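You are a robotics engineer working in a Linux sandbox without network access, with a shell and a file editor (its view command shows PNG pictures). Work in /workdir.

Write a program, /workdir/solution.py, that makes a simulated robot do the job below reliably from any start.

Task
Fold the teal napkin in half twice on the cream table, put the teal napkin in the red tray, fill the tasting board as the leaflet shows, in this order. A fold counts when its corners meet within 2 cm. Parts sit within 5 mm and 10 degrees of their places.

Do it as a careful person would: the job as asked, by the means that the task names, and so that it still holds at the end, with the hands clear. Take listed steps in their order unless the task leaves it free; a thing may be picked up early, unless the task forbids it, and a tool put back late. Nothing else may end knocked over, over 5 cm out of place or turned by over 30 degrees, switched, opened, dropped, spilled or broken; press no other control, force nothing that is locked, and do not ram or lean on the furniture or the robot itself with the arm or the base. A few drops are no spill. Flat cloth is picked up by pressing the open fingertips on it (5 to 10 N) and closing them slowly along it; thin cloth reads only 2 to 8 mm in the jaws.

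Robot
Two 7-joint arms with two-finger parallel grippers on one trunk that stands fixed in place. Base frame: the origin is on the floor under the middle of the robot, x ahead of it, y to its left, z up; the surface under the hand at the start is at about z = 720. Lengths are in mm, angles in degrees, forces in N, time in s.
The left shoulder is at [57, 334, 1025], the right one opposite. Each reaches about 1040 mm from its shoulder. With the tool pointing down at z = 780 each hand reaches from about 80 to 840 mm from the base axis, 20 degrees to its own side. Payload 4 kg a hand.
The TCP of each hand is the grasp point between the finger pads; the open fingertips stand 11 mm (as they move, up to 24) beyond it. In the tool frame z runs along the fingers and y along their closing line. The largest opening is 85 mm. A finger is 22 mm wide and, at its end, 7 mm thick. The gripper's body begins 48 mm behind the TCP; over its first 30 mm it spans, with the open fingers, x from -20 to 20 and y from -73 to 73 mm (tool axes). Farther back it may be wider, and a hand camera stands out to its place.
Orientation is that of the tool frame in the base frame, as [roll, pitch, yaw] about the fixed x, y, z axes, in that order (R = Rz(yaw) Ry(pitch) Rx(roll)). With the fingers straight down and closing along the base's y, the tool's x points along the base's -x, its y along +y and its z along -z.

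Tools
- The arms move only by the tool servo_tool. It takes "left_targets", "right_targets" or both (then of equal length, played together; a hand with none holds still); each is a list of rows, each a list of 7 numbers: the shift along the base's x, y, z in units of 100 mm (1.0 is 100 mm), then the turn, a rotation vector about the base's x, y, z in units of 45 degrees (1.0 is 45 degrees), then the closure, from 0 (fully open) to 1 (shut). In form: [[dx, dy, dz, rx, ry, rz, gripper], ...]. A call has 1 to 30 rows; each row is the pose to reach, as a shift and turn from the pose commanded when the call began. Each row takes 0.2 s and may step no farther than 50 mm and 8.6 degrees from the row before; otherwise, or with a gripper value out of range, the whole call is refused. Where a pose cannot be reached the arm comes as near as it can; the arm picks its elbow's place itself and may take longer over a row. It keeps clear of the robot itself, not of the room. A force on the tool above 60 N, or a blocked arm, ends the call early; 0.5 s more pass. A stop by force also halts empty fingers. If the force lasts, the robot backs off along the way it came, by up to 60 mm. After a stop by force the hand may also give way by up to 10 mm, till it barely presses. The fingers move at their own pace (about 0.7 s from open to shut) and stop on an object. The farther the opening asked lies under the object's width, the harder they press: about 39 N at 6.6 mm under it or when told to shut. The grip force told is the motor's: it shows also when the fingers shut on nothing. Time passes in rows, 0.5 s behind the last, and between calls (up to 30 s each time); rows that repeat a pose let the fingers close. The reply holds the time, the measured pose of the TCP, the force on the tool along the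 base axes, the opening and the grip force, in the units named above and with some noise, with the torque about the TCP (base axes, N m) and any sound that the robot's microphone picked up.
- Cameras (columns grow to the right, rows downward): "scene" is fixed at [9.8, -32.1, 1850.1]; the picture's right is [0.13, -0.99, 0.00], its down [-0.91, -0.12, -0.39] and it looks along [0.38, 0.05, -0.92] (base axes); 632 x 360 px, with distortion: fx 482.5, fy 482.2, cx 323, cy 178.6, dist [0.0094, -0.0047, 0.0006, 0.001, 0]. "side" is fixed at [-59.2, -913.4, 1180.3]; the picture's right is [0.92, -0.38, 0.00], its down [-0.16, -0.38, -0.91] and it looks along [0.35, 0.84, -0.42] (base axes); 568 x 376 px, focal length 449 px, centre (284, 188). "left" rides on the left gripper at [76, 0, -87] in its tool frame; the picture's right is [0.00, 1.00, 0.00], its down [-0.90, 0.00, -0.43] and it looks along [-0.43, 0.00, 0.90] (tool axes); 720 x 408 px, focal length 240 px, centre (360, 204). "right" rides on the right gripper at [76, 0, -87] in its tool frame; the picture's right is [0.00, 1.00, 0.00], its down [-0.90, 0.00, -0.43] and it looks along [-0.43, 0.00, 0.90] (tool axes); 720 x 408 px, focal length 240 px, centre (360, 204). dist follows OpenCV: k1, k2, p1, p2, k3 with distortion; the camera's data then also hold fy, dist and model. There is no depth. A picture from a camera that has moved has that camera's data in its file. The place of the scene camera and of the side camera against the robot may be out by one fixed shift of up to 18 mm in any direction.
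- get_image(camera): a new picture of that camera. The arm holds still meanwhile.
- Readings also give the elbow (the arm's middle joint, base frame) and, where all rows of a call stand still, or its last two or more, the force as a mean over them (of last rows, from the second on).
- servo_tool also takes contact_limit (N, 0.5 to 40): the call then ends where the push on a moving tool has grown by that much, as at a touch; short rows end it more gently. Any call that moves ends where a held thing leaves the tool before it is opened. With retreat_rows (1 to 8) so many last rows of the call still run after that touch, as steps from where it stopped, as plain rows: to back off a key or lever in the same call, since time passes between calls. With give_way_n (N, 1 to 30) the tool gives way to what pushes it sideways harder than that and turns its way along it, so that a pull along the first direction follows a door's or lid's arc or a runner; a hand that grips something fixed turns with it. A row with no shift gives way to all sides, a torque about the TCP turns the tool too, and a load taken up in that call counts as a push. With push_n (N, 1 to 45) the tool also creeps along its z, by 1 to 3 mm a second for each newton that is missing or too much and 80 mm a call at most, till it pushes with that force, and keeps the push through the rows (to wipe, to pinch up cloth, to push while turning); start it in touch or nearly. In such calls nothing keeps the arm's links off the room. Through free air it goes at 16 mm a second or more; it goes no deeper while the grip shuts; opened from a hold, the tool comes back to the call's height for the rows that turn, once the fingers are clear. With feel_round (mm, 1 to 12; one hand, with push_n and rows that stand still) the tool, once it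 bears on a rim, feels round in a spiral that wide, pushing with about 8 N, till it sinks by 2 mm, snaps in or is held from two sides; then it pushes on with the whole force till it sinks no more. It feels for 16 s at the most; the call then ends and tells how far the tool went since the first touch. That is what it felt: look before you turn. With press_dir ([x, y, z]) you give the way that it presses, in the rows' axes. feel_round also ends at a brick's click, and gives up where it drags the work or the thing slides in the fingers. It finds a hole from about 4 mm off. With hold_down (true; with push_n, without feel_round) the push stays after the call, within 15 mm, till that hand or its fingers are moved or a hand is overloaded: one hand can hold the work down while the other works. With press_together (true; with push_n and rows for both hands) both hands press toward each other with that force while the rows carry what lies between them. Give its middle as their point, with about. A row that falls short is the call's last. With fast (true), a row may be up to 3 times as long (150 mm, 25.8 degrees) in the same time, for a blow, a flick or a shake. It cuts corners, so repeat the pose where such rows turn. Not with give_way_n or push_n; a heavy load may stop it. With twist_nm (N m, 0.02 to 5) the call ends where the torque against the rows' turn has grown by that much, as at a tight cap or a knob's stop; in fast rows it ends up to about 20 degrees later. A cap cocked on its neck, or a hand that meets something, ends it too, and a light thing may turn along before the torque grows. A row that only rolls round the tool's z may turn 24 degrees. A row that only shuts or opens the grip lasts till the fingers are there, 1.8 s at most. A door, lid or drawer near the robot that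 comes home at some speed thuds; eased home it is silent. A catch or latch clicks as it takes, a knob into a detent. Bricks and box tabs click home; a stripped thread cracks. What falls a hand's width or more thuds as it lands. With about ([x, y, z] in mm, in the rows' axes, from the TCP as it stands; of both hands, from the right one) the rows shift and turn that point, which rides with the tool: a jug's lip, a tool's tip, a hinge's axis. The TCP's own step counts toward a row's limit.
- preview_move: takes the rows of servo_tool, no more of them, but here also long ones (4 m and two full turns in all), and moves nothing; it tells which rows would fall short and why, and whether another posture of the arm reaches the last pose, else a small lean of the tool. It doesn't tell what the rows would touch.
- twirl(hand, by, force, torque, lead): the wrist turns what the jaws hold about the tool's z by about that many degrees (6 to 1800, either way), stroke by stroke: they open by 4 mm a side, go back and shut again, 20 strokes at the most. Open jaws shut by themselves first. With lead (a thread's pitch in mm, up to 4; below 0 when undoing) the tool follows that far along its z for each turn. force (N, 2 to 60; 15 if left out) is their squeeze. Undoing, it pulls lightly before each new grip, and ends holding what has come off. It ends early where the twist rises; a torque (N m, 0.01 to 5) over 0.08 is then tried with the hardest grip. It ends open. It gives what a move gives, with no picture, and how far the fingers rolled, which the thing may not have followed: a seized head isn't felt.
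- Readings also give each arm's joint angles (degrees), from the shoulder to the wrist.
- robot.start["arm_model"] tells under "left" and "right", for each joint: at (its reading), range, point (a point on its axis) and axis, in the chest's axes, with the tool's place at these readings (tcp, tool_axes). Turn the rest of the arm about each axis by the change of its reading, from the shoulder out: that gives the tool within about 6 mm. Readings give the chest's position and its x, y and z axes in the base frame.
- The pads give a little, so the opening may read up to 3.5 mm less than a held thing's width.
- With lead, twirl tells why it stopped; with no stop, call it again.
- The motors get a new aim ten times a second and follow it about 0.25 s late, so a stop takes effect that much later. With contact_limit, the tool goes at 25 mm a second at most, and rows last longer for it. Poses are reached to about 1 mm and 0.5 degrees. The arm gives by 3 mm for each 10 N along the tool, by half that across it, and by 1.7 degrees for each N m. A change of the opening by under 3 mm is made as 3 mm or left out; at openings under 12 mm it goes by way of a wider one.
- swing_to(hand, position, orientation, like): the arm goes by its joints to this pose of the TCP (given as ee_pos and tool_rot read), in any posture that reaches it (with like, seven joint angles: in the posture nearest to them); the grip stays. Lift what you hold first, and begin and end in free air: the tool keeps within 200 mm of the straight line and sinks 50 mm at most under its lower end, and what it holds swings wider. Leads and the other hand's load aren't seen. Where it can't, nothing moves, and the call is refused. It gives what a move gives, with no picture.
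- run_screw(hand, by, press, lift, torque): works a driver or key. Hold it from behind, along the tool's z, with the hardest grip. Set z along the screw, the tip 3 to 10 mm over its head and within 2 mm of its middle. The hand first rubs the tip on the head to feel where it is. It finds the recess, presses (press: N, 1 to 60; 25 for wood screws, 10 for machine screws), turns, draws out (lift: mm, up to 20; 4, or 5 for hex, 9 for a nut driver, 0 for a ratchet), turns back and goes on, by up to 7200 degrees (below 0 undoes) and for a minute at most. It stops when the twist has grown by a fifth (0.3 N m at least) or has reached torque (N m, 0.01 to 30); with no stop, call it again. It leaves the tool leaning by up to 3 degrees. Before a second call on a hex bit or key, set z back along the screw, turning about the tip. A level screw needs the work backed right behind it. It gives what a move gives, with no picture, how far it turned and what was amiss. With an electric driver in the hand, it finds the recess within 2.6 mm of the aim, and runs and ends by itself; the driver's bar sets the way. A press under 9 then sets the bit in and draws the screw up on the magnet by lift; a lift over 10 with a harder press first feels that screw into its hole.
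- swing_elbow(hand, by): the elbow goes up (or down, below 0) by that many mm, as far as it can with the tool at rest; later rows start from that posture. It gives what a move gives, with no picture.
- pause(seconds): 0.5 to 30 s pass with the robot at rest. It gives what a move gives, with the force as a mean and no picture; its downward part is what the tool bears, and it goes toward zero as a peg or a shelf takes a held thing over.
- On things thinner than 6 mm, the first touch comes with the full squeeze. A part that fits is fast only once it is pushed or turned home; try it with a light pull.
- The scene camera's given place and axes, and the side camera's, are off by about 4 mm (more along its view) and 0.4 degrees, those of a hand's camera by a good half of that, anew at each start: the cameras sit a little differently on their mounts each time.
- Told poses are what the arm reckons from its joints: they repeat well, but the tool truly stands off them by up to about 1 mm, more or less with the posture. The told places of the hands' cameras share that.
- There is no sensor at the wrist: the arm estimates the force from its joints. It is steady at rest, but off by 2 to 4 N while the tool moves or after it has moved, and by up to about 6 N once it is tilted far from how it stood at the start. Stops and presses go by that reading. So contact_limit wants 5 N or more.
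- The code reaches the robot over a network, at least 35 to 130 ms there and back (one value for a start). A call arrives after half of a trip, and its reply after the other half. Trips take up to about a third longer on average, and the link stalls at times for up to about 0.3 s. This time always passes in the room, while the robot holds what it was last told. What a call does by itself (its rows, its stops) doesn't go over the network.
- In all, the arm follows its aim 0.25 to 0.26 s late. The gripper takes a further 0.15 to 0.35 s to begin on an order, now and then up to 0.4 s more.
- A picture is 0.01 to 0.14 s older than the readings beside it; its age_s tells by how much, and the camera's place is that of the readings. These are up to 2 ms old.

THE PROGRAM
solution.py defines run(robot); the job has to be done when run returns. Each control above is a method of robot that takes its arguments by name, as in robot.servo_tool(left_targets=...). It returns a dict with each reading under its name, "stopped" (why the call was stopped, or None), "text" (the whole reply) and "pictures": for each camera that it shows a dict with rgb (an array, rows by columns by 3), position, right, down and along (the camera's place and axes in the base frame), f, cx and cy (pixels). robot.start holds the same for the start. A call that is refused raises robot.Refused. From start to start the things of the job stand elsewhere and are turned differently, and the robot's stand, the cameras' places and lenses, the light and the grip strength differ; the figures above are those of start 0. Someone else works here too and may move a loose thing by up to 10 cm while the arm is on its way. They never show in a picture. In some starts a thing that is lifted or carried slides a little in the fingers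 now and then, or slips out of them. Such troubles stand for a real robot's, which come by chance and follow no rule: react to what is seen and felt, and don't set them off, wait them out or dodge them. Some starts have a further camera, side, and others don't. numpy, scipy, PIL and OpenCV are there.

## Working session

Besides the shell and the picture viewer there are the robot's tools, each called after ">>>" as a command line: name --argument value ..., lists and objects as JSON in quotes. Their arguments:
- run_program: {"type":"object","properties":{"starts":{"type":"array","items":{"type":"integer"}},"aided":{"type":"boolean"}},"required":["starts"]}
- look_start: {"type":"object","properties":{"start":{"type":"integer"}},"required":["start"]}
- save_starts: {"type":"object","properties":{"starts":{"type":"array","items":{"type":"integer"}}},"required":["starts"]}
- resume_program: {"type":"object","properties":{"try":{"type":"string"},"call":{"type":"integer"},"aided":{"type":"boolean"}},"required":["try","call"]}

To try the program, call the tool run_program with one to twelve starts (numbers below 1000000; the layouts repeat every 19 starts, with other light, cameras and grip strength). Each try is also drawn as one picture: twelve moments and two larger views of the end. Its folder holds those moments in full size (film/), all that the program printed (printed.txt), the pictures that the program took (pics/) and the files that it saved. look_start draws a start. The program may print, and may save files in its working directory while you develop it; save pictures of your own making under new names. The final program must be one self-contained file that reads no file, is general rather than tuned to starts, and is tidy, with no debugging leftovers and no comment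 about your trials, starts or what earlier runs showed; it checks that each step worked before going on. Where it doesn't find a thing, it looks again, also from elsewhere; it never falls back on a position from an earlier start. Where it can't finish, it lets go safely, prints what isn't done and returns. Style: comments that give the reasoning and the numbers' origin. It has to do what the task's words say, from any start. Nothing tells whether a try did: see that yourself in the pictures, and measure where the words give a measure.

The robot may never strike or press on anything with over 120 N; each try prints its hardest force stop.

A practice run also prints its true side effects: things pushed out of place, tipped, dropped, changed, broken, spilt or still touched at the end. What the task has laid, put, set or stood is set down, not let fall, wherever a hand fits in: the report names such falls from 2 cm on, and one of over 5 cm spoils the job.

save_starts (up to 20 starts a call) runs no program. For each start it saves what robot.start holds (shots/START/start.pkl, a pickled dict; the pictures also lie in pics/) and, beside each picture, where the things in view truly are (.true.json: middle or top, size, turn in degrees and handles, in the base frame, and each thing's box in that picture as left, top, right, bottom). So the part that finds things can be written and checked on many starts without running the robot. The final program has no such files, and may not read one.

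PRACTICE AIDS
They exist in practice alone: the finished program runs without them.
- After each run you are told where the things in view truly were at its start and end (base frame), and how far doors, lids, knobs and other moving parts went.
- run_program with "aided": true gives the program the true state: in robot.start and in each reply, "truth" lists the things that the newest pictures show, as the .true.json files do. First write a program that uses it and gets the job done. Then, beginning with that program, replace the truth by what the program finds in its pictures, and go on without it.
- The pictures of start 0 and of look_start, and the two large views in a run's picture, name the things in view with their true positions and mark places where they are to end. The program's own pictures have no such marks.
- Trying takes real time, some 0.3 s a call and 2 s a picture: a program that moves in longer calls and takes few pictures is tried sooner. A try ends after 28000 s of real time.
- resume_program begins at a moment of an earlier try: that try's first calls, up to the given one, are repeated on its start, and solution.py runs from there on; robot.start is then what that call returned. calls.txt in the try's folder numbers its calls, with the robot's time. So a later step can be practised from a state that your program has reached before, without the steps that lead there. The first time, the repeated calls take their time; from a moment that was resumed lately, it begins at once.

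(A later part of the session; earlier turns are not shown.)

```bash
cd /workdir && cat src/e_cloth.py src/f_tray.py
```

```text
class Cloth:
    """Looks at the napkin, pinches it, and trails it over the table."""

    def __init__(self, job, centre):
        self.job, self.arms, self.room = job, job.arms, job.room
        self.centre = centre   # where the napkin was last seen or laid
        self.body = {}         # for each grip: the bearing in which the cloth leaves it, less the hand's yaw
        self.grip = {}         # for each grip on a corner: its depth and opening

    def outline(self, hand, z=TABLE + 1):
        return Outline(self.arms.picture(hand), self.room, z)

    def look(self, height=480.0, yaw=-90.0, z=TABLE + 1):
        """The whole outline, from the right hand's camera."""
        self.job.park("left")
        for attempt in range(4):
            outline = Outline(self.job.view("right", self.centre, height + 50 * attempt, yaw), self.room, z)
            if outline.area:
                moved, self.centre = norm(outline.centre - self.centre), outline.centre
                if outline.whole and (moved < 60 or attempt):
                    break
        if not outline.area:
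            raise GiveUp("the napkin is not to be seen")
        dbg.cloth('look', outline)  #D
        return outline

    def pinch_pose(self, hand, xy, ridge, opening=PINCH_OPENING, turn=0.0):
        """The hand's pose for a ridge at xy along the bearing `ridge`, with room to turn by `turn` afterwards.

        It leans, about the closing line, only where it could not reach or would come too near to something.
        """
        options = []
        for half in (0, 180):
            yaw = self.arms.allowed_yaw(hand, xy, ridge + half)
            strain = max(abs(yaw + t - self.arms.middle_yaw(hand, xy)) for t in (0, turn))
            for lean in range(-36, 37, 3):
                pose = Pose(at(xy, TABLE + 11 * np.sin(np.radians(abs(lean)))), yaw, lean * heading(yaw), opening)
                pose.p -= tip_reach(opening) * pose.axes[:, 2]
                if self.arms.reaches(hand, pose) and self.job.gap(hand, pose) > 2:
                    cost = max(strain - 120, 0) + 3 * max(12 - self.job.gap(hand, pose), 0) + abs(lean)
                    options.append((cost + 0.03 * abs(yaw - self.arms.yaw[hand]), pose))
        if not options:
            raise Setback("no hand can get at the napkin there")
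        return min(options, key=lambda option: option[0])[1]

    def touch(self, hand, pose):
        """Sets the fingertips down on the cloth; gives the pose in which they bear on it."""
        self.job.go({hand: pose.shifted(9 * UP)}, step=30)
        self.arms.move({hand: pose.shifted(-8 * UP)}, step=4, contact_limit=5)
        return self.arms.pose(hand)

    def press(self, rows, force=PINCH_FORCE):
        self.arms.play(rows, push_n=force, press_dir=[0, 0, -1])

    def tighten(self, hands, layers, force=PINCH_FORCE):
        """Jaws that have stopped on a wad stay weak; it unrolls when they ease off and shut again."""
        arms = self.arms
        for ease in (6, 10, 14):
            loose = [hand for hand in hands if arms.width(hand) > 2 * LAYER * layers + 1.2 or arms.squeeze(hand) < 12]
            if loose:
                dbg.log('    wad', dbg.ws())  #D
                self.press({hand: [arms.pose(hand).but(opening=o) for o in (arms.width(hand) + ease, 0)] for hand in loose}, force)
                dbg.log('    again', dbg.ws())  #D

    def pinch(self, hand, pose, body, layers=2, force=PINCH_FORCE):
        """Presses the open fingertips on the cloth and shuts them slowly along it; tells whether they hold a ridge."""
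        now = self.touch(hand, pose)
        self.press({hand: [now.but(opening=pose.opening * part) for part in (1, 0.85, 0.7, 0.5, 0.3, 0.15, 0, 0)]}, force)
        self.tighten([hand], layers, force)
        self.job.go({hand: self.arms.pose(hand).shifted(6 * UP)}, step=3)
        self.body[hand] = body - pose.yaw
        dbg.log('  pinch', hand, now.p, round(now.yaw), now.lean.round(), 'op', pose.opening, 'w', self.arms.width(hand), self.arms.squeeze(hand))  #D
        if 1.3 < self.arms.width(hand) < 12:   # two layers read 1.5 to 2 mm; less is only a fringe, much more is not cloth
            return True
        self.job.go({hand: [self.arms.pose(hand).but(opening=pose.opening), pose.shifted(40 * UP)]}, step=15)
        return False

    def pinch_at(self, hand, pose, body):
        """Pinches at a place on a hem, a little deeper in and wider each time that it fails."""
        for attempt in range(3):
            if self.pinch(hand, pose.shifted(at(3 * attempt * heading(body), 0)).but(opening=pose.opening + 5 * attempt), body):
                return
        raise Setback("the fingers shut on no cloth")

    def pinch_layers(self, grips, layers):
        """Pinches flat layers with one hand or with both at once, which raises one straight ridge between them."""
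        arms, todo = self.arms, dict(grips)
        for attempt in range(3):
            self.job.go({hand: [pose.shifted(9 * UP), pose.shifted(3 * UP)] for hand, pose in todo.items()}, step=30)
            self.press({hand: [arms.pose(hand).but(opening=pose.opening * min(part, 1)) for part in np.linspace(4 / 3, 0, 13)]
                        for hand, pose in todo.items()})
            dbg.log('  pinched', dbg.ws())  #D
            self.tighten(todo, layers)
            todo = {hand: pose.but(opening=min(pose.opening + 7, FULL_OPEN)) for hand, pose in todo.items()
                    if arms.width(hand) < 2 * LAYER * min(layers, 2) - 0.55}
            if not todo:
                return
            self.press({hand: [arms.pose(hand).but(opening=o) for o in np.linspace(12, pose.opening - 9, 5)] for hand, pose in todo.items()})
            self.job.go({hand: arms.pose(hand).shifted(14 * UP) for hand in todo})
        raise Setback("the fingers do not get all layers of the napkin")

    def take_corner(self, hand, corner, grip=FREE_CORNER, turn=0.0, single=False):
        """Finds a corner again from close by and pinches a ridge along its bisector, which leaves no crease in a hem.

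        With `single` it wants the upper layer alone: the less room between the fingers, the fewer layers rise.
        """
        depth, opening = grip
        for attempt in range(3):
            pose = self.pinch_pose(hand, corner.p + depth * corner.inward, bearing(corner.inward), opening, turn)
            self.job.travel(hand, pose.shifted(100 * UP))
            corner = (self.outline(hand).corner_like(corner, 70)
                      or Outline(self.job.view(hand, corner.p, 270, pose.yaw), self.room).corner_like(corner, 115))
            if corner is None:
                raise Setback("the napkin's corner is no longer where it was")
            body, self.grip[hand] = bearing(corner.inward), (depth, opening)
            pose = self.pinch_pose(hand, corner.p + depth * corner.inward, body, opening, turn)
            if norm((pose.p - self.arms.pose(hand).p)[:2]) > 35 or abs(pose.yaw - self.arms.yaw[hand]) > 40:
                self.job.travel(hand, pose.shifted(70 * UP))
            if not self.pinch(hand, pose, body):
                depth, opening = depth + 12, opening + 10
            elif single and attempt < 2 and self.arms.width(hand) > 2 * LAYER + 1.1:
                self.iron(hand, pose, opening + 4)
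                depth, opening = max(depth - 8, 16), opening - 8
            else:
                return
        raise Setback("the fingers shut on no cloth")

    def iron(self, hand, pose, opening=PINCH_OPENING + 14):
        """A pinch in reverse: opening under pressure, the fingertips draw a ridge or a crease flat."""
        now = self.touch(hand, pose.but(opening=0.0))
        self.press({hand: [now.but(opening=opening * part) for part in (0, 0.2, 0.4, 0.6, 0.8, 1, 1, 1)]})
        now = self.arms.pose(hand)
        self.job.go({hand: [now.shifted(10 * UP), now.shifted(50 * UP)]}, step=14)

    def uncurl(self, hand, corner):
        """Strokes a curled tip outwards and presses it flat; it is met near its end, or the whole cloth would slide."""
        pose = self.pinch_pose(hand, corner.p + 7 * corner.inward, bearing(corner.inward) + 90, 0.0)
        self.job.travel(hand, pose.shifted(at(30 * corner.inward, 40)))
        self.job.go({hand: [pose.shifted(at(30 * corner.inward, 10)), pose.shifted(at(9 * corner.inward, 8))]}, step=12)
        self.arms.move({hand: [pose.shifted(2 * UP), pose.shifted(-8 * UP)]}, step=4, contact_limit=5)
        self.job.go({hand: pose.shifted(40 * UP)}, step=20)

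    def holds(self, hand):
        """Empty jaws shut to nothing."""
        return self.arms.opening[hand] < 1 and self.arms.width(hand) > 0.45

    def tips(self, hand):
        pose = self.arms.pose(hand)
        return pose.p + TIP * pose.axes[:, 2]

    def carry(self, ways, **options):
        stopped = self.arms.move(ways, **options)
        if stopped or not all(self.holds(hand) for hand in ways):
            raise Setback(stopped or "the napkin slipped from the fingers")

    def held_at(self, hand, point, body):
        """The pose with the fingertips at `point` and the cloth leaving them along the bearing `body`."""
        middle = self.arms.middle_yaw(hand, point)
        yaw = np.clip(self.arms.allowed_yaw(hand, point, body - self.body[hand]), middle - 155, middle + 155)
        return self.job.fingertips_at(hand, point, yaw, 0.0)

    def over_table(self, longest, shortest, low):
        """A course for `trail` that lays cloth of a length between the two given down on the table.

        The lower end first brushes the table over a shallow ramp, which turns it backwards; then the hands sink a
        little less than they advance, which keeps the cloth taut.
        """
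        run = 15 + 1.1 * (shortest - 46 - low)
        return [(run + 2 * (longest - shortest + 48), longest + 8), (run, shortest - 40), (15, low + 6), (0, low)]

    def over_edge(self, length, x, low):
        """A course for `trail` that dips the cloth beyond the table's near edge and draws it over that edge up to x.

        The table is too slippery to turn back a tip that touches down pointing forwards, but the edge always does.
        """
        edge = self.room.near_edge
        dip = x - max(edge - 40, (edge + STAND[0]) / 2)
        return [(dip, length + STAND[1] - TABLE + 20), (dip, length - 75), (x - edge - 45, 85), (15, low + 12), (0, low)]

    def trail(self, ends, way, course):
        """Lifts the napkin until it hangs free, then lays it down behind hands that go along `way`.

        `ends` holds each hand's last pose; `course` lists how far back from there, and how high, the fingertips are.
        """
        arms, hands = self.arms, list(ends)
        last = {hand: pose.p + TIP * pose.axes[:, 2] for hand, pose in ends.items()}

        def pose(hand, point, like):
            return self.job.in_reach(hand, like.but(p=point - TIP * like.axes[:, 2]))

        def on_course(hand, back, height):
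            return pose(hand, at(last[hand][:2] - back * way, max(TABLE + height, last[hand][2])), ends[hand].but(lean=upright[hand]))

        # Up over the cloth's own middle, so that it sweeps nothing; then across, two hands swinging round each other.
        upright = {hand: end.lean * (abs(unit(end.lean) @ way) < 0.5) for hand, end in ends.items()}
        now = {hand: self.tips(hand) for hand in hands}
        first = {hand: last[hand][:2] - course[0][0] * way for hand in hands}
        here, there = (np.mean([points[hand][:2] for hand in hands], axis=0) for points in (now, first))
        over, top = (here + self.centre) / 2, TABLE + course[0][1] + 20
        ways = {}
        for hand in hands:
            start, arm, final = arms.pose(hand), now[hand][:2] - here, first[hand] - there
            ways[hand] = [start.shifted(25 * UP), pose(hand, at(over + arm, max(top, now[hand][2] + 25)), start)]
            for t in (1 / 3, 2 / 3, 1):
                side = heading(bearing(arm) + t * wrap(bearing(final) - bearing(arm))) * (norm(arm) + t * (norm(final) - norm(arm)))
                like = start.towards(ends[hand].but(lean=upright[hand]), t)
                ways[hand].append(pose(hand, at(over + t * (there - over) + side, top), like))
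        self.carry({hand: poses[:1] for hand, poses in ways.items()}, step=10)
        self.carry({hand: poses[1:] for hand, poses in ways.items()}, step=30, rest=4)
        dbg.truth('hang', 'scene')  #D
        # Reach may ask for another lean halfway along a leg than at its ends.
        points = [np.array(a) + t * (np.array(b) - a) for a, b in zip(course, course[1:]) for t in (0, 0.5)]
        self.carry({hand: [on_course(hand, *point) for point in points] + [ends[hand]] for hand in hands}, step=22)
        self.centre = np.mean([point[:2] for point in last.values()], axis=0) - way * course[0][1] / 2

    def let_go(self, wipes):
        """Opens the fingers and wipes each pair away by its vector, which lays the ridge over instead of hooking it."""
        now = {hand: self.arms.pose(hand).but(opening=40.0) for hand in wipes}
        self.arms.move(now, rest=2)
        self.arms.move({hand: [pose.shifted(at(wipes[hand], 0)), pose.shifted(at(1.2 * wipes[hand], 70))]
                        for hand, pose in now.items()}, step=14)

    def floor(self, xy):
        """The lowest height at which opening fingertips stay clear of what stands at xy."""
        return max([TABLE + 6] + [TABLE + box.height + 8 for box in self.room.solids() + [self.room.things["tray"]]
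                                  if box.distance(np.array(xy[:2])) < 40])

    def put_down(self, over):
        """Lets go of whatever the hands still hold. If it hangs, they first lay it down by the place `over`.

        So they do if it lies across the tray's rim, on which it would catch and drag the tray along when it is taken up.
        """
        holding = [hand for hand in HANDS if self.holds(hand)]
        for hand in set(HANDS) - set(holding):
            if self.arms.opening[hand] < 30:
                self.let_go({hand: np.zeros(2)})
            self.job.park(hand)
        if holding:
            now = {hand: self.tips(hand) for hand in holding}
            if any(point[2] > TABLE + 50 or self.room.things["tray"].distance(point[:2]) < 15 for point in now.values()):
                shift, ways = over - np.mean(list(now.values()), axis=0)[:2], {}
                for hand, point in now.items():
                    end, top, yaw = point[:2] + shift, max(point[2] + 30, TABLE + 130), self.arms.pose(hand).yaw
                    ways[hand] = [self.job.fingertips_at(hand, p, yaw, 0.0)
                                  for p in (at(point, top), at(end, top), at(end, self.floor(end) + 25))]
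                self.arms.move(ways, step=25)
                self.centre = (self.centre + over) / 2
            self.let_go({hand: np.zeros(2) for hand in holding})


class Tray:
    """Slides the tray out of the napkin's way and back again, with the right hand."""

    def __init__(self, job, scout):
        self.job, self.arms, self.room, self.scout = job, job.arms, job.room, scout
        self.moved, self.turned = np.zeros(2), 0.0   # by the robot; what someone else does to it is not undone
        self.touched = False   # whether a hand or the napkin may have moved it since it was last seen

    def look(self):
        self.job.park("left")
        old = self.room.things["tray"]
        if not self.scout.spot("tray", [self.job.view("right", old.centre, 330, -90)], old.centre, 25, 8):
            self.scout.search("tray")
        new = self.room.things["tray"]
        if self.touched:
            self.moved, self.turned = self.moved + new.centre - old.centre, self.turned + new.yaw - old.yaw
        self.touched = False
        return new

    def slide(self, by, turn, napkin):
        """Shuts the fingers on the middle of a wall that is handy and far from the napkin, and draws the tray along."""
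        tray, options = self.room.things["tray"], []
        for k in range(4):
            out = heading(tray.yaw + 90 * k)
            place = tray.centre + 112 * out
            yaw = self.arms.allowed_yaw("right", place, bearing(out) + 90, 180, self.arms.middle_yaw("right", place) + 40)
            pose = self.job.fingertips_at("right", at(place, TABLE + 8), yaw, 30.0)
            end = pose.turned(turn).shifted(at(by + 112 * (heading(bearing(out) + turn) - out), 0))
            cost = 3 * norm(pose.lean) + max(190 - norm(place - napkin), 0) + 0.05 * norm(place - self.arms.SHOULDER["right"][:2])
            options.append((cost + 100 * (not self.arms.reaches("right", end)), pose, end))
        pose, end = min(options, key=lambda option: option[0])[1:]
        self.job.travel("right", pose.shifted(30 * UP))
        self.touched = True
        self.job.go({"right": pose}, step=6, contact_limit=10)
        self.job.go({"right": pose.but(opening=0.0)}, rest=3)
        self.arms.move({"right": end.but(opening=0.0)}, step=25)
        now = self.arms.pose("right").but(opening=30.0)
        self.arms.move({"right": now}, rest=2)
        tray.centre, tray.yaw, self.moved, self.turned = tray.centre + by, tray.yaw + turn, self.moved + by, self.turned + turn
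        self.job.go({"right": now.shifted(70 * UP)})

    def bring(self, need, napkin):
        """Slides the tray until the shift and the turn that `need` gives are small; tells whether it had to."""
        for attempt in range(4):
            self.look()
            by, turn = need()
            if norm(by) < 20 + 5 * attempt and abs(turn) < 12:
                return attempt > 0
            try:
                self.slide(by, turn, napkin)
            except Setback as why:
                dbg.log('SETBACK', why)  #D
                self.job.lift("right")
        raise GiveUp("the tray would not slide to its place")

    def put_back(self, napkin):
        self.bring(lambda: (-self.moved, -self.turned), napkin)

    def clear_away(self, area, napkin):
        """Takes a short shift that keeps the tray on the table, in easy reach, and 110 mm or at least 45 mm from an area."""
        def need():
            tray, shifts = self.room.things["tray"], lattice(np.arange(-250, 151, 10), np.arange(-450, 1, 10), [0])[:, :2]
            rim = tray.place(frames((230, 230), [0], 0, 9)[:, :2] * 1.02)
            rims, far = rim + shifts[:, None], np.maximum(tray.centre[0] + shifts[:, 0] - 570, 0)
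            overhang = np.maximum(self.room.table.distance(rims).max(1) - max(self.room.table.distance(rim).max(), -20), 0)
            gap = area.distance(rims).min(1)
            near = 4 * np.maximum(45 - gap, 0) + np.maximum(110 - gap, 0)
            return shifts[np.argmin(np.linalg.norm(shifts, axis=1) + 2 * (near + far) + 30 * overhang)], 0.0

        return self.bring(need, napkin)

    def keep_clear(self, area, outline):
        """Clears the tray away again if the picture of the napkin shows red in the area; tells whether it did."""
        places = area.place(lattice(*(np.arange(-half - 25, half + 26, 10) for half in area.size / 2), [0])[:, :2])
        red = outline.view.sample(np.column_stack([places, np.full(len(places), TABLE + 12)])[None], outline.view.shade("red"))
        slid = red.sum() > 8 and self.clear_away(area, outline.centre)
        self.touched |= self.room.things["tray"].distance(outline.points).min() < 0
        return slid
```

```bash
cd /workdir && cat src/f_napkin.py
```

```text
class Napkin(Cloth):
    """Spreads the napkin, folds it twice and lays it in the tray."""

    def __init__(self, job, tray, centre):
        super().__init__(job, centre)
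        self.tray = tray
        self.spine = None   # once it is folded twice: the direction from its middle to the last fold
        self.spot = None    # the square of free table on which it is to lie flat
        self.tail = None    # a corner that is known to be a true one
        self.tried = []     # places in the heap that were no good to start from
        self.relaid = 0
        self.deadline = 1400.0

    def choose_spot(self):
        """Chooses the square nearest to the robot's middle that leaves room for the hands beside the board and rack.

        The tray and the tasters can be moved out of its way; it gives way to the tasters where that costs little.
        """
        x, rim = max(self.room.near_edge + SIDE / 2 + 20, 450.0), np.linspace(-1, 1, 15) * SIDE / 2

        def leftmost(without, room):
            for y in np.arange(-20.0, -400, -5):
                hem = np.stack([x + rim, np.full(len(rim), y + SIDE / 2)], 1)
                if all(self.room.gap(hem - [0, inside], without).min() > room for inside in (0, 70, 140)):
                    break
            return y

        y, generous = leftmost(FLAVOURS + ("tray",), 55), leftmost(("tray",), 55)
        self.spot = Box((x, generous if generous > max(y - 70, -190) else y), 0, (SIDE, SIDE), 0)
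        dbg.log('spot', self.spot.centre)  #D

    def work_area(self):
        """The spot and the strip between it and the table's near edge."""
        strip = self.spot.centre[0] - SIDE / 2 - self.room.near_edge
        return Box(self.spot.centre - [strip / 2, 0], 0, (SIDE + strip, SIDE), 0)

    # ---- spreading

    def look_left(self, over, height=340.0):
        return Outline(self.job.view("left", over, height, 180), self.room)

    def fan_out(self):
        """Trails the napkin from the right hand, so that the corner farthest from it lies free at the tail."""
        spot, length = self.spot, np.sqrt(2) * SIDE - 15 - self.grip["right"][0]
        tail = np.array([445.0, spot.centre[1] + 75])   # no farther out, or the left hand could not reach it
        end = self.held_at("right", at(tail - [0, length + 10], TABLE + 55), 90)
        self.trail({"right": end}, -spot.axes[1], self.over_table(length, length, 55))
        outline = self.look_left(tail - [0, 80])
        dbg.cloth('fan', outline, self.tips("right"))  #D
        return outline

    def take_hem(self, tail):
        """Pinches a hem of the tail's corner; gives the span of cloth between the hands, and that hem's skew to it."""
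        # The far hem is the better one: the larger flap then comes to lie on top.
        k = max((0, 1), key=lambda k: min(tail.lengths[k], 100) + 15 * np.sign(tail.legs[k][0] - tail.legs[1 - k][0]))
        inward = perp(tail.legs[k]) * np.sign(perp(tail.legs[k]) @ tail.inward)
        along = np.clip(tail.lengths[k] - 25, 50, 110)
        pose = self.pinch_pose("left", tail.p + along * tail.legs[k] + HEM_DEPTH * inward, bearing(inward))
        self.job.travel("left", pose.shifted(60 * UP))
        self.pinch_at("left", pose, bearing(inward))
        # What the fingers cover and gather does not count.
        inset = self.grip["right"][0] / np.sqrt(2)
        span = np.hypot(SIDE - along - PINCH_OPENING / 2 - inset, SIDE - HEM_DEPTH - 11 - inset) - 8
        dbg.log('  hem', k, np.round(tail.lengths), 'span', round(span))  #D
        return span, 30 * np.sign(perp(self.tips("right")[:2] - pose.p[:2]) @ inward)

    def tent(self, tail):
        """Trails the napkin from the right hand's corner and from the tail; it falls into two flaps, each with a corner.

        Held by a hem of the tail, the flaps are unequal, and the larger one's corner stands out as a single layer.
        But a sharp tail is folded along its diagonal, with its two hems on each other, and is held by its tip.
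        """
        if 65 < tail.angle < 115 and max(tail.lengths) > 75:
            (span, skew), flap = self.take_hem(tail), 0.78 * SIDE
        else:
            self.take_corner("left", tail, HEAP_CORNER)
            span = min(norm(self.tips("left") - self.tips("right")) + 12, np.sqrt(2) * SIDE - self.grip["left"][0] - self.grip["right"][0])
            skew, flap = 0, 0.73 * SIDE
            dbg.log('  tip span', round(span))  #D
        left = np.array([self.room.near_edge + 330, self.spot.centre[1] + 115 + 25 * (not skew)])
        right = left - [0, span]
        self.trail({"left": self.held_at("left", at(left, self.floor(left) + 12), -90 + skew),
                    "right": self.held_at("right", at(right, self.floor(right) + 12), 90 + 7 * bool(skew))},
                   heading(0), self.over_edge(flap, left[0], 18))
        self.let_go({"left": 15 * heading(0)})
        outline = self.look_left(left - [110, 0.4 * span])
        dbg.cloth('tent', outline, self.tips("right"))  #D
        return outline

    def open_out(self, corner):
        """Starts from one corner, lays a neighbour of it open, and trails the napkin flat by two corners."""
        self.take_corner("right", corner, HEAP_CORNER)
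        outline, held = self.fan_out(), self.tips("right")
        tail = max(outline.corners, key=lambda c: norm(c.p - held[:2]), default=None)
        if tail is None:
            raise Setback("the napkin did not trail out")
        self.tail = tail   # whatever the hand holds, what hung lowest is a corner
        if norm(at(tail.p, TABLE) - held) < 1.1 * SIDE:
            raise Setback("the first grip was not on a corner")
        outline, held = self.tent(tail), self.tips("right")
        tail = self.tail = max(outline.corners, key=lambda c: norm(c.p - held[:2]), default=tail)
        found = [c for c in outline.corners if 0.68 * SIDE < norm(at(c.p, TABLE) - held) < 1.05 * SIDE
                 and abs(c.angle - 88) < 24 and c.misses(held) < 28 and min(c.lengths) > 20]
        if not found:
            raise Setback("no second corner shows")
        corner = min(found, key=lambda c: abs(c.angle - 90) + c.misses(held) - 0.3 * min(*c.lengths, 50))
        sign = np.sign(perp(corner.p - held[:2]) @ corner.inward)
        # A tail that lies clean belongs to a large flap underneath, whose face is not the one that the hand holds.
        if self.hem_faults(tail, corner) < 25 and min(tail.lengths) > 45:
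            self.let_go({"right": 20 * heading(-90)})
            self.lay_flat(tail, corner, sign)
        else:
            away = self.arms.pose("right").but(lean=30 * heading(90))   # takes that forearm out of the left hand's way
            self.carry({"right": self.job.in_reach("right", away.but(p=held - TIP * away.axes[:, 2]))})
            self.take_corner("left", corner, FREE_CORNER, 90 - bearing(corner.p - held[:2]), single=True)
            self.lay_flat(None, None, sign)

    def lay_flat(self, left, right, sign):
        """Takes the two ends of a hem and trails the napkin onto the spot: away from the robot if sign is 1."""
        ends = {}
        if left:
            turn = wrap(90 - bearing(left.p - right.p))
            self.job.travel("left", self.job.camera_over("left", left.p + [0, 60], 300, 180))
            self.take_corner("right", right, turn=turn)
            self.take_corner("left", left, turn=turn)
        self.tail = None
        dbg.log('  flat', bool(left), sign)  #D
        for hand, side in zip(HANDS, (1, -1)):
            # Each ridge shortens the hem between the hands by about a sixth of the opening that gathered it.
            (depth, opening), outward = self.grip[hand], np.array([sign, side])
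            end = self.spot.place(outward * (SIDE / 2 - depth / np.sqrt(2) - np.array([0, opening / 6])))
            ends[hand] = self.held_at(hand, at(end, TABLE + 10), bearing(-outward))
        length = SIDE - 22
        course = self.over_edge(length, end[0], 10) if sign > 0 else self.over_table(length, length, 10)
        self.trail(ends, sign * self.spot.axes[0], course)
        dbg.truth('trailed', 'scene')  #D
        for hand, pose in ends.items():
            self.iron(hand, pose.shifted(-8 * UP))

    @staticmethod
    def hem_faults(a, b):
        """How far, in degrees and millimetres, two corners are from being the ends of one open hem."""
        length = norm(a.p - b.p)
        return abs(a.angle - 90) + abs(b.angle - 90) + a.misses(b.p) + b.misses(a.p) + a.blunt + b.blunt + max(abs(length - SIDE + 5) - 10, 0)

    def neighbours(self, outline):
        """The two corners that are most surely the ends of one hem, as `lay_flat` takes them; or None."""
        pairs = []
        for a in outline.corners:
            for b in outline.corners:
                way = a.p - b.p
                if way[1] > -60 and self.hem_faults(a, b) < 60:
                    short = sum(max(60 - length, 0) for length in a.lengths + b.lengths)
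                    sign = np.sign(perp(way) @ (outline.centre - a.p))
                    cost = self.hem_faults(a, b) + 0.3 * short + 0.2 * abs(wrap(bearing(way) - 90)) - 15 * sign
                    pairs.append((cost, a, b, sign))
        return min(pairs, key=lambda pair: pair[0])[1:] if pairs and outline.area > 0.55 * SIDE ** 2 else None

    def first_corner(self, outline):
        """A true corner is sharp, has straight legs and stands far out of the heap."""
        usual = 75 if outline.area < 0.3 * SIDE ** 2 else 88   # in a heap the corners are arched and look sharper

        def merit(c):
            again = any(norm(c.p - place) < 25 for place in self.tried)
            return min(*c.lengths, 40) + norm(c.p - outline.centre) - abs(c.angle - usual) - 2 * c.blunt + 0.4 * c.p[1] - 200 * again

        corner = max(outline.corners, key=merit, default=None)
        if corner is None:
            corner = Corner(outline.points[np.argmax(outline.points[:, 1])], (heading(-45), heading(-135)), (0, 0))
        self.tried.append(corner.p)
        return corner

    def spread(self):
        """Works until the napkin lies flat; gives its corners."""
        smoothed = 0
        while self.arms.reply["clock"] < self.deadline:
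            outline = self.look()
            corners = outline.square(0)
            dbg.limit()  #D
            try:
                if self.tray.keep_clear(self.work_area(), outline):
                    continue
                if corners and smoothed < 2 and self.smooth(corners, smoothed):
                    smoothed += 1
                    continue
                # The longer it has taken, the more creases there are that no handling will take out.
                flaw = 6 + len(self.tried) + self.relaid
                if corners and all(a.blunt < flaw and norm(a.p - b.p) > SIDE - 13 - flaw for a, b in zip(corners, corners[1:] + corners[:1])):
                    return corners
                pair, smoothed = self.neighbours(outline), 0
                tail, self.tail = self.tail and outline.corner_like(self.tail, 50), None
                if pair:
                    self.relaid += 2
                    self.lay_flat(*pair)
                else:
                    self.open_out(tail or self.first_corner(outline))
            except Setback as why:
                dbg.log('SETBACK', why)  #D
                self.put_down(self.spot.place((0, 0) if self.holds("left") else (140, -130)))   # the tail is to stay uncovered
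        raise GiveUp("the napkin would not lie flat")

    def smooth(self, corners, again):
        """Flattens creased and curled corners and stretches the shorter diagonal; tells whether there was need.

        Wrinkles along one diagonal shorten the other, and no folds can bring the corners of a rhombus together.
        """
        faulty = [(hand, c) for hand, c in zip(("right", "right", "left", "left"), corners) if c.angle < 80 or c.blunt > 4.5]
        for hand, corner in faulty:
            dbg.log('  smooth', hand, round(corner.angle), round(corner.blunt, 1))  #D
            if corner.blunt > 4.5:
                self.uncurl(hand, corner)
            else:
                pose = self.pinch_pose(hand, corner.p + 30 * corner.inward, bearing(corner.inward))
                self.job.travel(hand, pose.but(opening=0.0).shifted(35 * UP))
                self.iron(hand, pose)
        shorter, longer = sorted([[("right", corners[0].p), ("left", corners[2].p)], [("left", corners[3].p), ("right", corners[1].p)]],
                                 key=lambda pair: norm(pair[0][1] - pair[1][1]))
        (holder, near), (puller, far) = shorter
        way, short = unit(far - near), norm(longer[0][1] - longer[1][1]) - norm(far - near)
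        rhombus = short > (13 if again else 9)
        if rhombus:
            for hand, place in ((holder, near + 45 * way), (puller, far - 45 * way)):
                pose = self.pinch_pose(hand, place, bearing(way), 30.0)
                self.job.travel(hand, pose.shifted(30 * UP))
                now = self.touch(hand, pose)
                if hand == holder:
                    self.arms.play({hand: [now] * 2}, push_n=PINCH_FORCE, press_dir=[0, 0, -1], hold_down=True)
            pull = at((short + 12) * way, 0)
            self.press({puller: [now.shifted(pull * part) for part in (0, 0.25, 0.5, 0.75, 1, 1, 1)]})
            dbg.truth('pulled', 'scene')  #D
            self.press({puller: [now.shifted(pull * part) for part in (0.8, 0.6, 0.5)]})
            self.arms.move({hand: self.arms.pose(hand).shifted(40 * UP) for hand in HANDS}, step=20)
        return rhombus or bool(faulty)

    # ---- folding

    def fold(self, opening, stretch, end):
        """Lifts the fold's line so that both halves hang alike, and draws them over the table's near edge up to x = end.

        Stretched between the hands, the halves cannot hang askew; drawn over the edge, neither lags behind the other.
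        """
        arms, edge = self.arms, self.room.near_edge
        dbg.truth('pinched', 'right')  #D
        taken, left, right = {hand: arms.pose(hand) for hand in HANDS}, self.tips("left"), self.tips("right")
        middle, half, turn = (left + right) / 2, (norm(left - right) + stretch) / 2, 90 - bearing(left - right)
        length = (SIDE - opening) / 2 + 4

        def station(x, height, pitch=30, part=1.0):
            """Both hands' poses. Their fingers point back, as far as reach allows, the way that the cloth will trail."""
            for pitch in sorted(range(0, 46, 3), key=lambda other: abs(other - pitch)):
                poses = {}
                for hand, side in zip(HANDS, (1, -1)):
                    pose = taken[hand].turned(turn * part)
                    pose.lean = pose.lean * [1 - part, 1] - pitch * heading(0)
                    tips = at([x, middle[1]] + side * half * heading(90 - turn * (1 - part)), middle[2] + height)
                    poses[hand] = pose.but(p=tips - TIP * pose.axes[:, 2])
                if all(arms.reaches(hand, pose) for hand, pose in poses.items()):
                    break
            return poses

        def through(stations, **options):
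            self.carry({hand: [poses[hand] for poses in stations] for hand in HANDS}, **options)

        # The hems go down in the gap between the table and the robot's stand, which may be only 50 mm wide.
        # They splay by 20 mm each way, so they first pass the stand's top and then the table's, which is lower.
        dip = max(edge - 50, STAND[0] + 22)
        through([station(middle[0], 20, 0, 0), station(middle[0], 60, 0, 0)], step=20)
        dbg.log('  lifted', dbg.ws())  #D
        through([station(middle[0], length + 45, 0, 0), station(edge + 70, length + 45), station(dip + 24, length + 45)], step=20, rest=3)
        dbg.truth('hang', 'right'); dbg.log('  ', dbg.ws())  #D
        through([station(dip + 24, length - 6), station(dip, length - 10), station(dip, 20)], step=16, rest=2)
        dbg.truth('dipped', 'right')  #D
        through([station(edge + 30, 20), station(edge + 110, 18), station(edge + 190, 14), station(end, 14)], step=14)
        dbg.truth('dragged', 'right')  #D
        self.lay_over(dict.fromkeys(HANDS, heading(0)))
        arms.move({hand: arms.pose(hand).shifted([-28, 90 * side, 60]).but(lean=(0, 0)) for hand, side in zip(HANDS, (1, -1))}, step=25)
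        self.centre = np.array([end - SIDE / 4, middle[1]])

    def pitched(self, hand, like, tips, way, pitch):
        """The pose `like` with its fingertips at `tips`, pointing back against `way` by `pitch` or as reach allows."""
        for pitch in sorted(range(-21, 46, 3), key=lambda other: abs(other - pitch)):
            pose = like.but(lean=(like.lean @ perp(way)) * perp(way) - pitch * way)
            pose.p = tips - TIP * pose.axes[:, 2]
            if self.arms.reaches(hand, pose):
                break
        return pose

    def lay_over(self, ways):
        """Lets go of a fold and rises slantwise along the way that it was drawn, so that its ridge falls forwards."""
        now = {hand: self.arms.pose(hand).but(opening=20.0) for hand in ways}
        self.arms.move(now, rest=2)
        self.arms.move({hand: [now[hand].shifted(at(15 * way, 40)), now[hand].shifted(at(18 * way, 80))] for hand, way in ways.items()}, step=16)

    def first_fold(self, corners):
        right, left = (corners[0].p + corners[1].p) / 2, (corners[2].p + corners[3].p) / 2
        across, grips = unit(left - right), {}
        for hand, hem, side in (("right", right, -1), ("left", left, 1)):
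            grips[hand] = self.pinch_pose(hand, hem - side * HEM_DEPTH * across, bearing(across), 50.0)
            self.job.travel(hand, grips[hand].shifted(50 * UP))
        self.pinch_layers(grips, 1)
        self.fold(50.0, 8, self.spot.centre[0] + SIDE / 4)

    def oblong(self, height=400.0, yaw=-90.0):
        """The rectangle round the folded napkin, its first axis the longer."""
        outline = self.look(height, yaw, TABLE + 4)
        box = outline.rectangle()
        if box.size[0] < box.size[1]:
            box = Box(box.centre, box.yaw + 90, box.size[::-1], 0)
        return box, outline

    def crease(self, start, end):
        """Dabs a fold's loop flat between two places, so that it can no longer roll."""
        yaw, count = self.arms.allowed_yaw("right", (start + end) / 2, bearing(end - start) + 90, 180), round(norm(end - start) / 100)
        poses = [Pose(at(start + (end - start) * (i + 0.5) / count, TABLE + tip_reach(45) + 1), yaw, opening=45.0) for i in range(count)]
        self.job.travel("right", poses[0].shifted(30 * UP))
        for pose in poses:
            self.job.go({"right": [pose.shifted(30 * UP), pose.shifted(8 * UP), pose, pose, pose, pose.shifted(30 * UP)]})

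    def slide(self, box, centre, turn):
        """Presses the wide-open fingertips on the folded napkin, which then slides and turns with them as a whole."""
        yaw = self.arms.allowed_yaw("right", box.centre, box.yaw + 90, 180, -140 - turn / 2)
        pose = Pose(at(box.centre, TABLE + tip_reach(FULL_OPEN) + 3), yaw)
        self.job.travel("right", pose.shifted(16 * UP))
        now = self.touch("right", pose)
        self.arms.move({"right": now.but(p=at(centre, now.p[2]), yaw=now.yaw + turn)}, step=20, push_n=5, press_dir=[0, 0, -1])
        self.job.go({"right": self.arms.pose("right").shifted(60 * UP)})
        self.centre = centre

    def turn_lengthwise(self):
        box, outline = self.oblong(yaw=-180)
        loop = box.centre + (box.size[1] / 2 - 9) * box.axes[1] * np.sign(box.axes[1][0])
        self.crease(loop - box.axes[0] * SIDE / 2, loop + box.axes[0] * SIDE / 2)
        dbg.truth('creased', 'scene')  #D
        # The hands can only work side by side, so the long way must lie along x; the first fold's loop goes to the left.
        self.slide(box, self.spot.centre, wrap(-box.yaw, 180) % 180)

    def second_fold(self):
        box, outline = self.oblong()
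        box.yaw = wrap(box.yaw, 180)
        near, far = (getattr(outline.corner_near(p, 35), "p", p) for p in box.corners()[:2])
        way, grips = unit(far - near), {}
        across = perp(way)
        for hand, side, depth, lean in (("right", -1, 60, 15), ("left", 1, 21, 21)):
            # The hands are only 8 cm apart, so their cameras face outwards and they lean away from each other.
            # It takes 66 mm between the fingers for the lower layer to rise into the ridge too.
            place = outline.edge_towards((near + far) / 2 + SIDE / 4 * across, side * across) - side * depth * across
            pose = Pose(at(place, TABLE + 11 * np.sin(np.radians(lean))), bearing(way) + side * 270, -lean * side * across, 66.0)
            grips[hand] = pose.but(p=pose.p - tip_reach(pose.opening) * pose.axes[:, 2])
            self.job.travel(hand, grips[hand].shifted(at(100 * side * across, 150)))
            self.job.go({hand: grips[hand].shifted(40 * UP)})
        # Pressed and pinched at the loose hems, the lower layer rucks up beside a finger and ends short.
        # So the left hand, where the layers are one, lifts both into a tent, and the right shuts on that without
        # pressing: first where it is high, which draws the ridge on to the hems, and then at the hems.
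        self.pinch_layers({"left": grips["left"]}, 2)
        taken = self.arms.pose("left")
        self.carry({"left": taken.shifted(25 * UP)}, step=8)
        self.bite(grips["right"].shifted(4 * UP), 66.0)
        now = self.arms.pose("right").but(opening=50.0).shifted(4 * UP)
        self.job.go({"right": [now] * 3 + [now.shifted(10 * UP)]}, step=15)
        self.bite(grips["right"].shifted(at(-40 * across, 4)), 50.0)
        self.carry({"left": taken.shifted(4 * UP)}, step=8)
        self.fold(66.0, 5, max(self.room.near_edge + 191, 480))
        self.spine = heading(0)

    def bite(self, pose, opening):
        """Shuts the right hand slowly on a standing ridge, with the fingertips staying where they are in `pose`."""
        way = [pose.but(opening=o, p=pose.p - (tip_reach(o) - tip_reach(pose.opening)) * pose.axes[:, 2]) for o in np.linspace(opening, 0, 7)]
        self.job.go({"right": [way[0].shifted(12 * UP), way[0]]}, step=15)
        self.job.go({"right": way}, rest=2)
        dbg.log('  pinched', dbg.ws())  #D
        if self.arms.width("right") < 2 * LAYER + 0.6:
            raise Setback("the fingers do not get all layers of the napkin")

    def fold_twice(self):
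        def action():
            corners = self.spread()
            dbg.log('FLAT', self.arms.reply['clock'], dbg.now())  #D
            self.first_fold(corners)
            self.turn_lengthwise()
            self.second_fold()
            self.folded()

        try:
            self.job.retry(action, lambda: self.put_down(self.spot.centre))
        finally:
            self.put_down(self.spot.centre)

    # ---- tray

    def folded(self, height=330.0):
        """The rectangle round the twice folded napkin, its first axis towards the last fold."""
        outline = self.look(height, z=TABLE + 6)
        box = outline.rectangle()
        turns = round(wrap(bearing(self.spine) - box.yaw) / 90)
        box = Box(box.centre, box.yaw + 90 * turns, box.size[::-1] if turns % 2 else box.size, 0)
        self.spine = box.axes[0]
        return box, outline

    def into_tray(self):
        """Draws the napkin over the tray's corner by its own middle, where all layers are one. It never hangs."""
        tray = self.tray.look()
        box, outline = self.folded()
        aside, back, reach = 45, 290, 112

        def trouble(way):
            stage = tray.centre - back * way
            tight = max(self.room.table.distance(stage) + 110, 0) + max(125 - self.room.gap(stage, ["tray"]), 0)
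            tight += norm(self.arms.overreach("right", Pose(at(stage, TABLE + 15), 0)))
            return norm(stage - box.centre) + 10 * tight + 0.3 * abs(wrap(bearing(way) - box.yaw - aside))

        way = min((heading(tray.yaw + aside + 90 * k) for k in range(4)), key=trouble)
        stage = tray.centre - back * way
        for _ in range(3):
            turn = wrap(bearing(way) - box.yaw - aside)
            if abs(turn) < 12 and abs((stage - box.centre) @ perp(way)) < 25 and -15 < (stage - box.centre) @ way < 80:
                break
            self.slide(box, stage, turn)
            self.spine = heading(bearing(way) - aside)
            box, outline = self.folded()
            dbg.truth('staged'); dbg.log('  turn', round(turn), 'left', round(wrap(bearing(way) - box.yaw - aside)), (stage - box.centre).round())  #D
        out = heading(box.yaw + aside)
        tip = outline.edge_towards(box.centre, out)
        # One finger stands on the layers and the other on the table behind the corner, which it pushes up between the pads.
        ridge = 34.0
        place = tip + (7 - ridge) / 2 * out
        pose = self.pinch_pose("right", place, bearing(out) + 90, ridge + 7)
        pose.lean -= 2 * out
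        self.job.travel("right", pose.shifted(60 * UP))
        if not self.pinch("right", pose, bearing(-out), 4, 5.0):
            raise Setback("the fingers shut on no cloth")
        dbg.truth('spine', 'right')  #D
        # The fingertips pass 20 mm over the rim, and go on as they sink to the tray's floor, to keep the cloth taut.
        end, taken = tray.centre + (reach - ridge) * way, self.arms.pose("right").turned(wrap(bearing(way) - bearing(out)))
        high, pitch = TABLE + 38, 30
        course = [(at(place + 8 * out, high), pitch / 3), (at(end - 110 * way, high), pitch), (at(end - 30 * way, high - 8), pitch), (at(end, TABLE + 16), pitch)]
        poses = [self.pitched("right", taken, point, way, pitch) for point, pitch in course]
        self.tray.touched = True
        self.carry({"right": poses[:2]}, step=14)
        dbg.truth('half', 'right')  #D
        self.carry({"right": poses[2:]}, step=14)
        dbg.truth('drawn', 'right')  #D
        self.lay_over({"right": way})
        self.centre, self.spine = tray.centre, heading(bearing(way) - aside)
        box, outline = self.folded()
        if np.abs(tray.local(outline.points)).max() > 108:
            raise GiveUp("the napkin lies on the tray's rim")
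```

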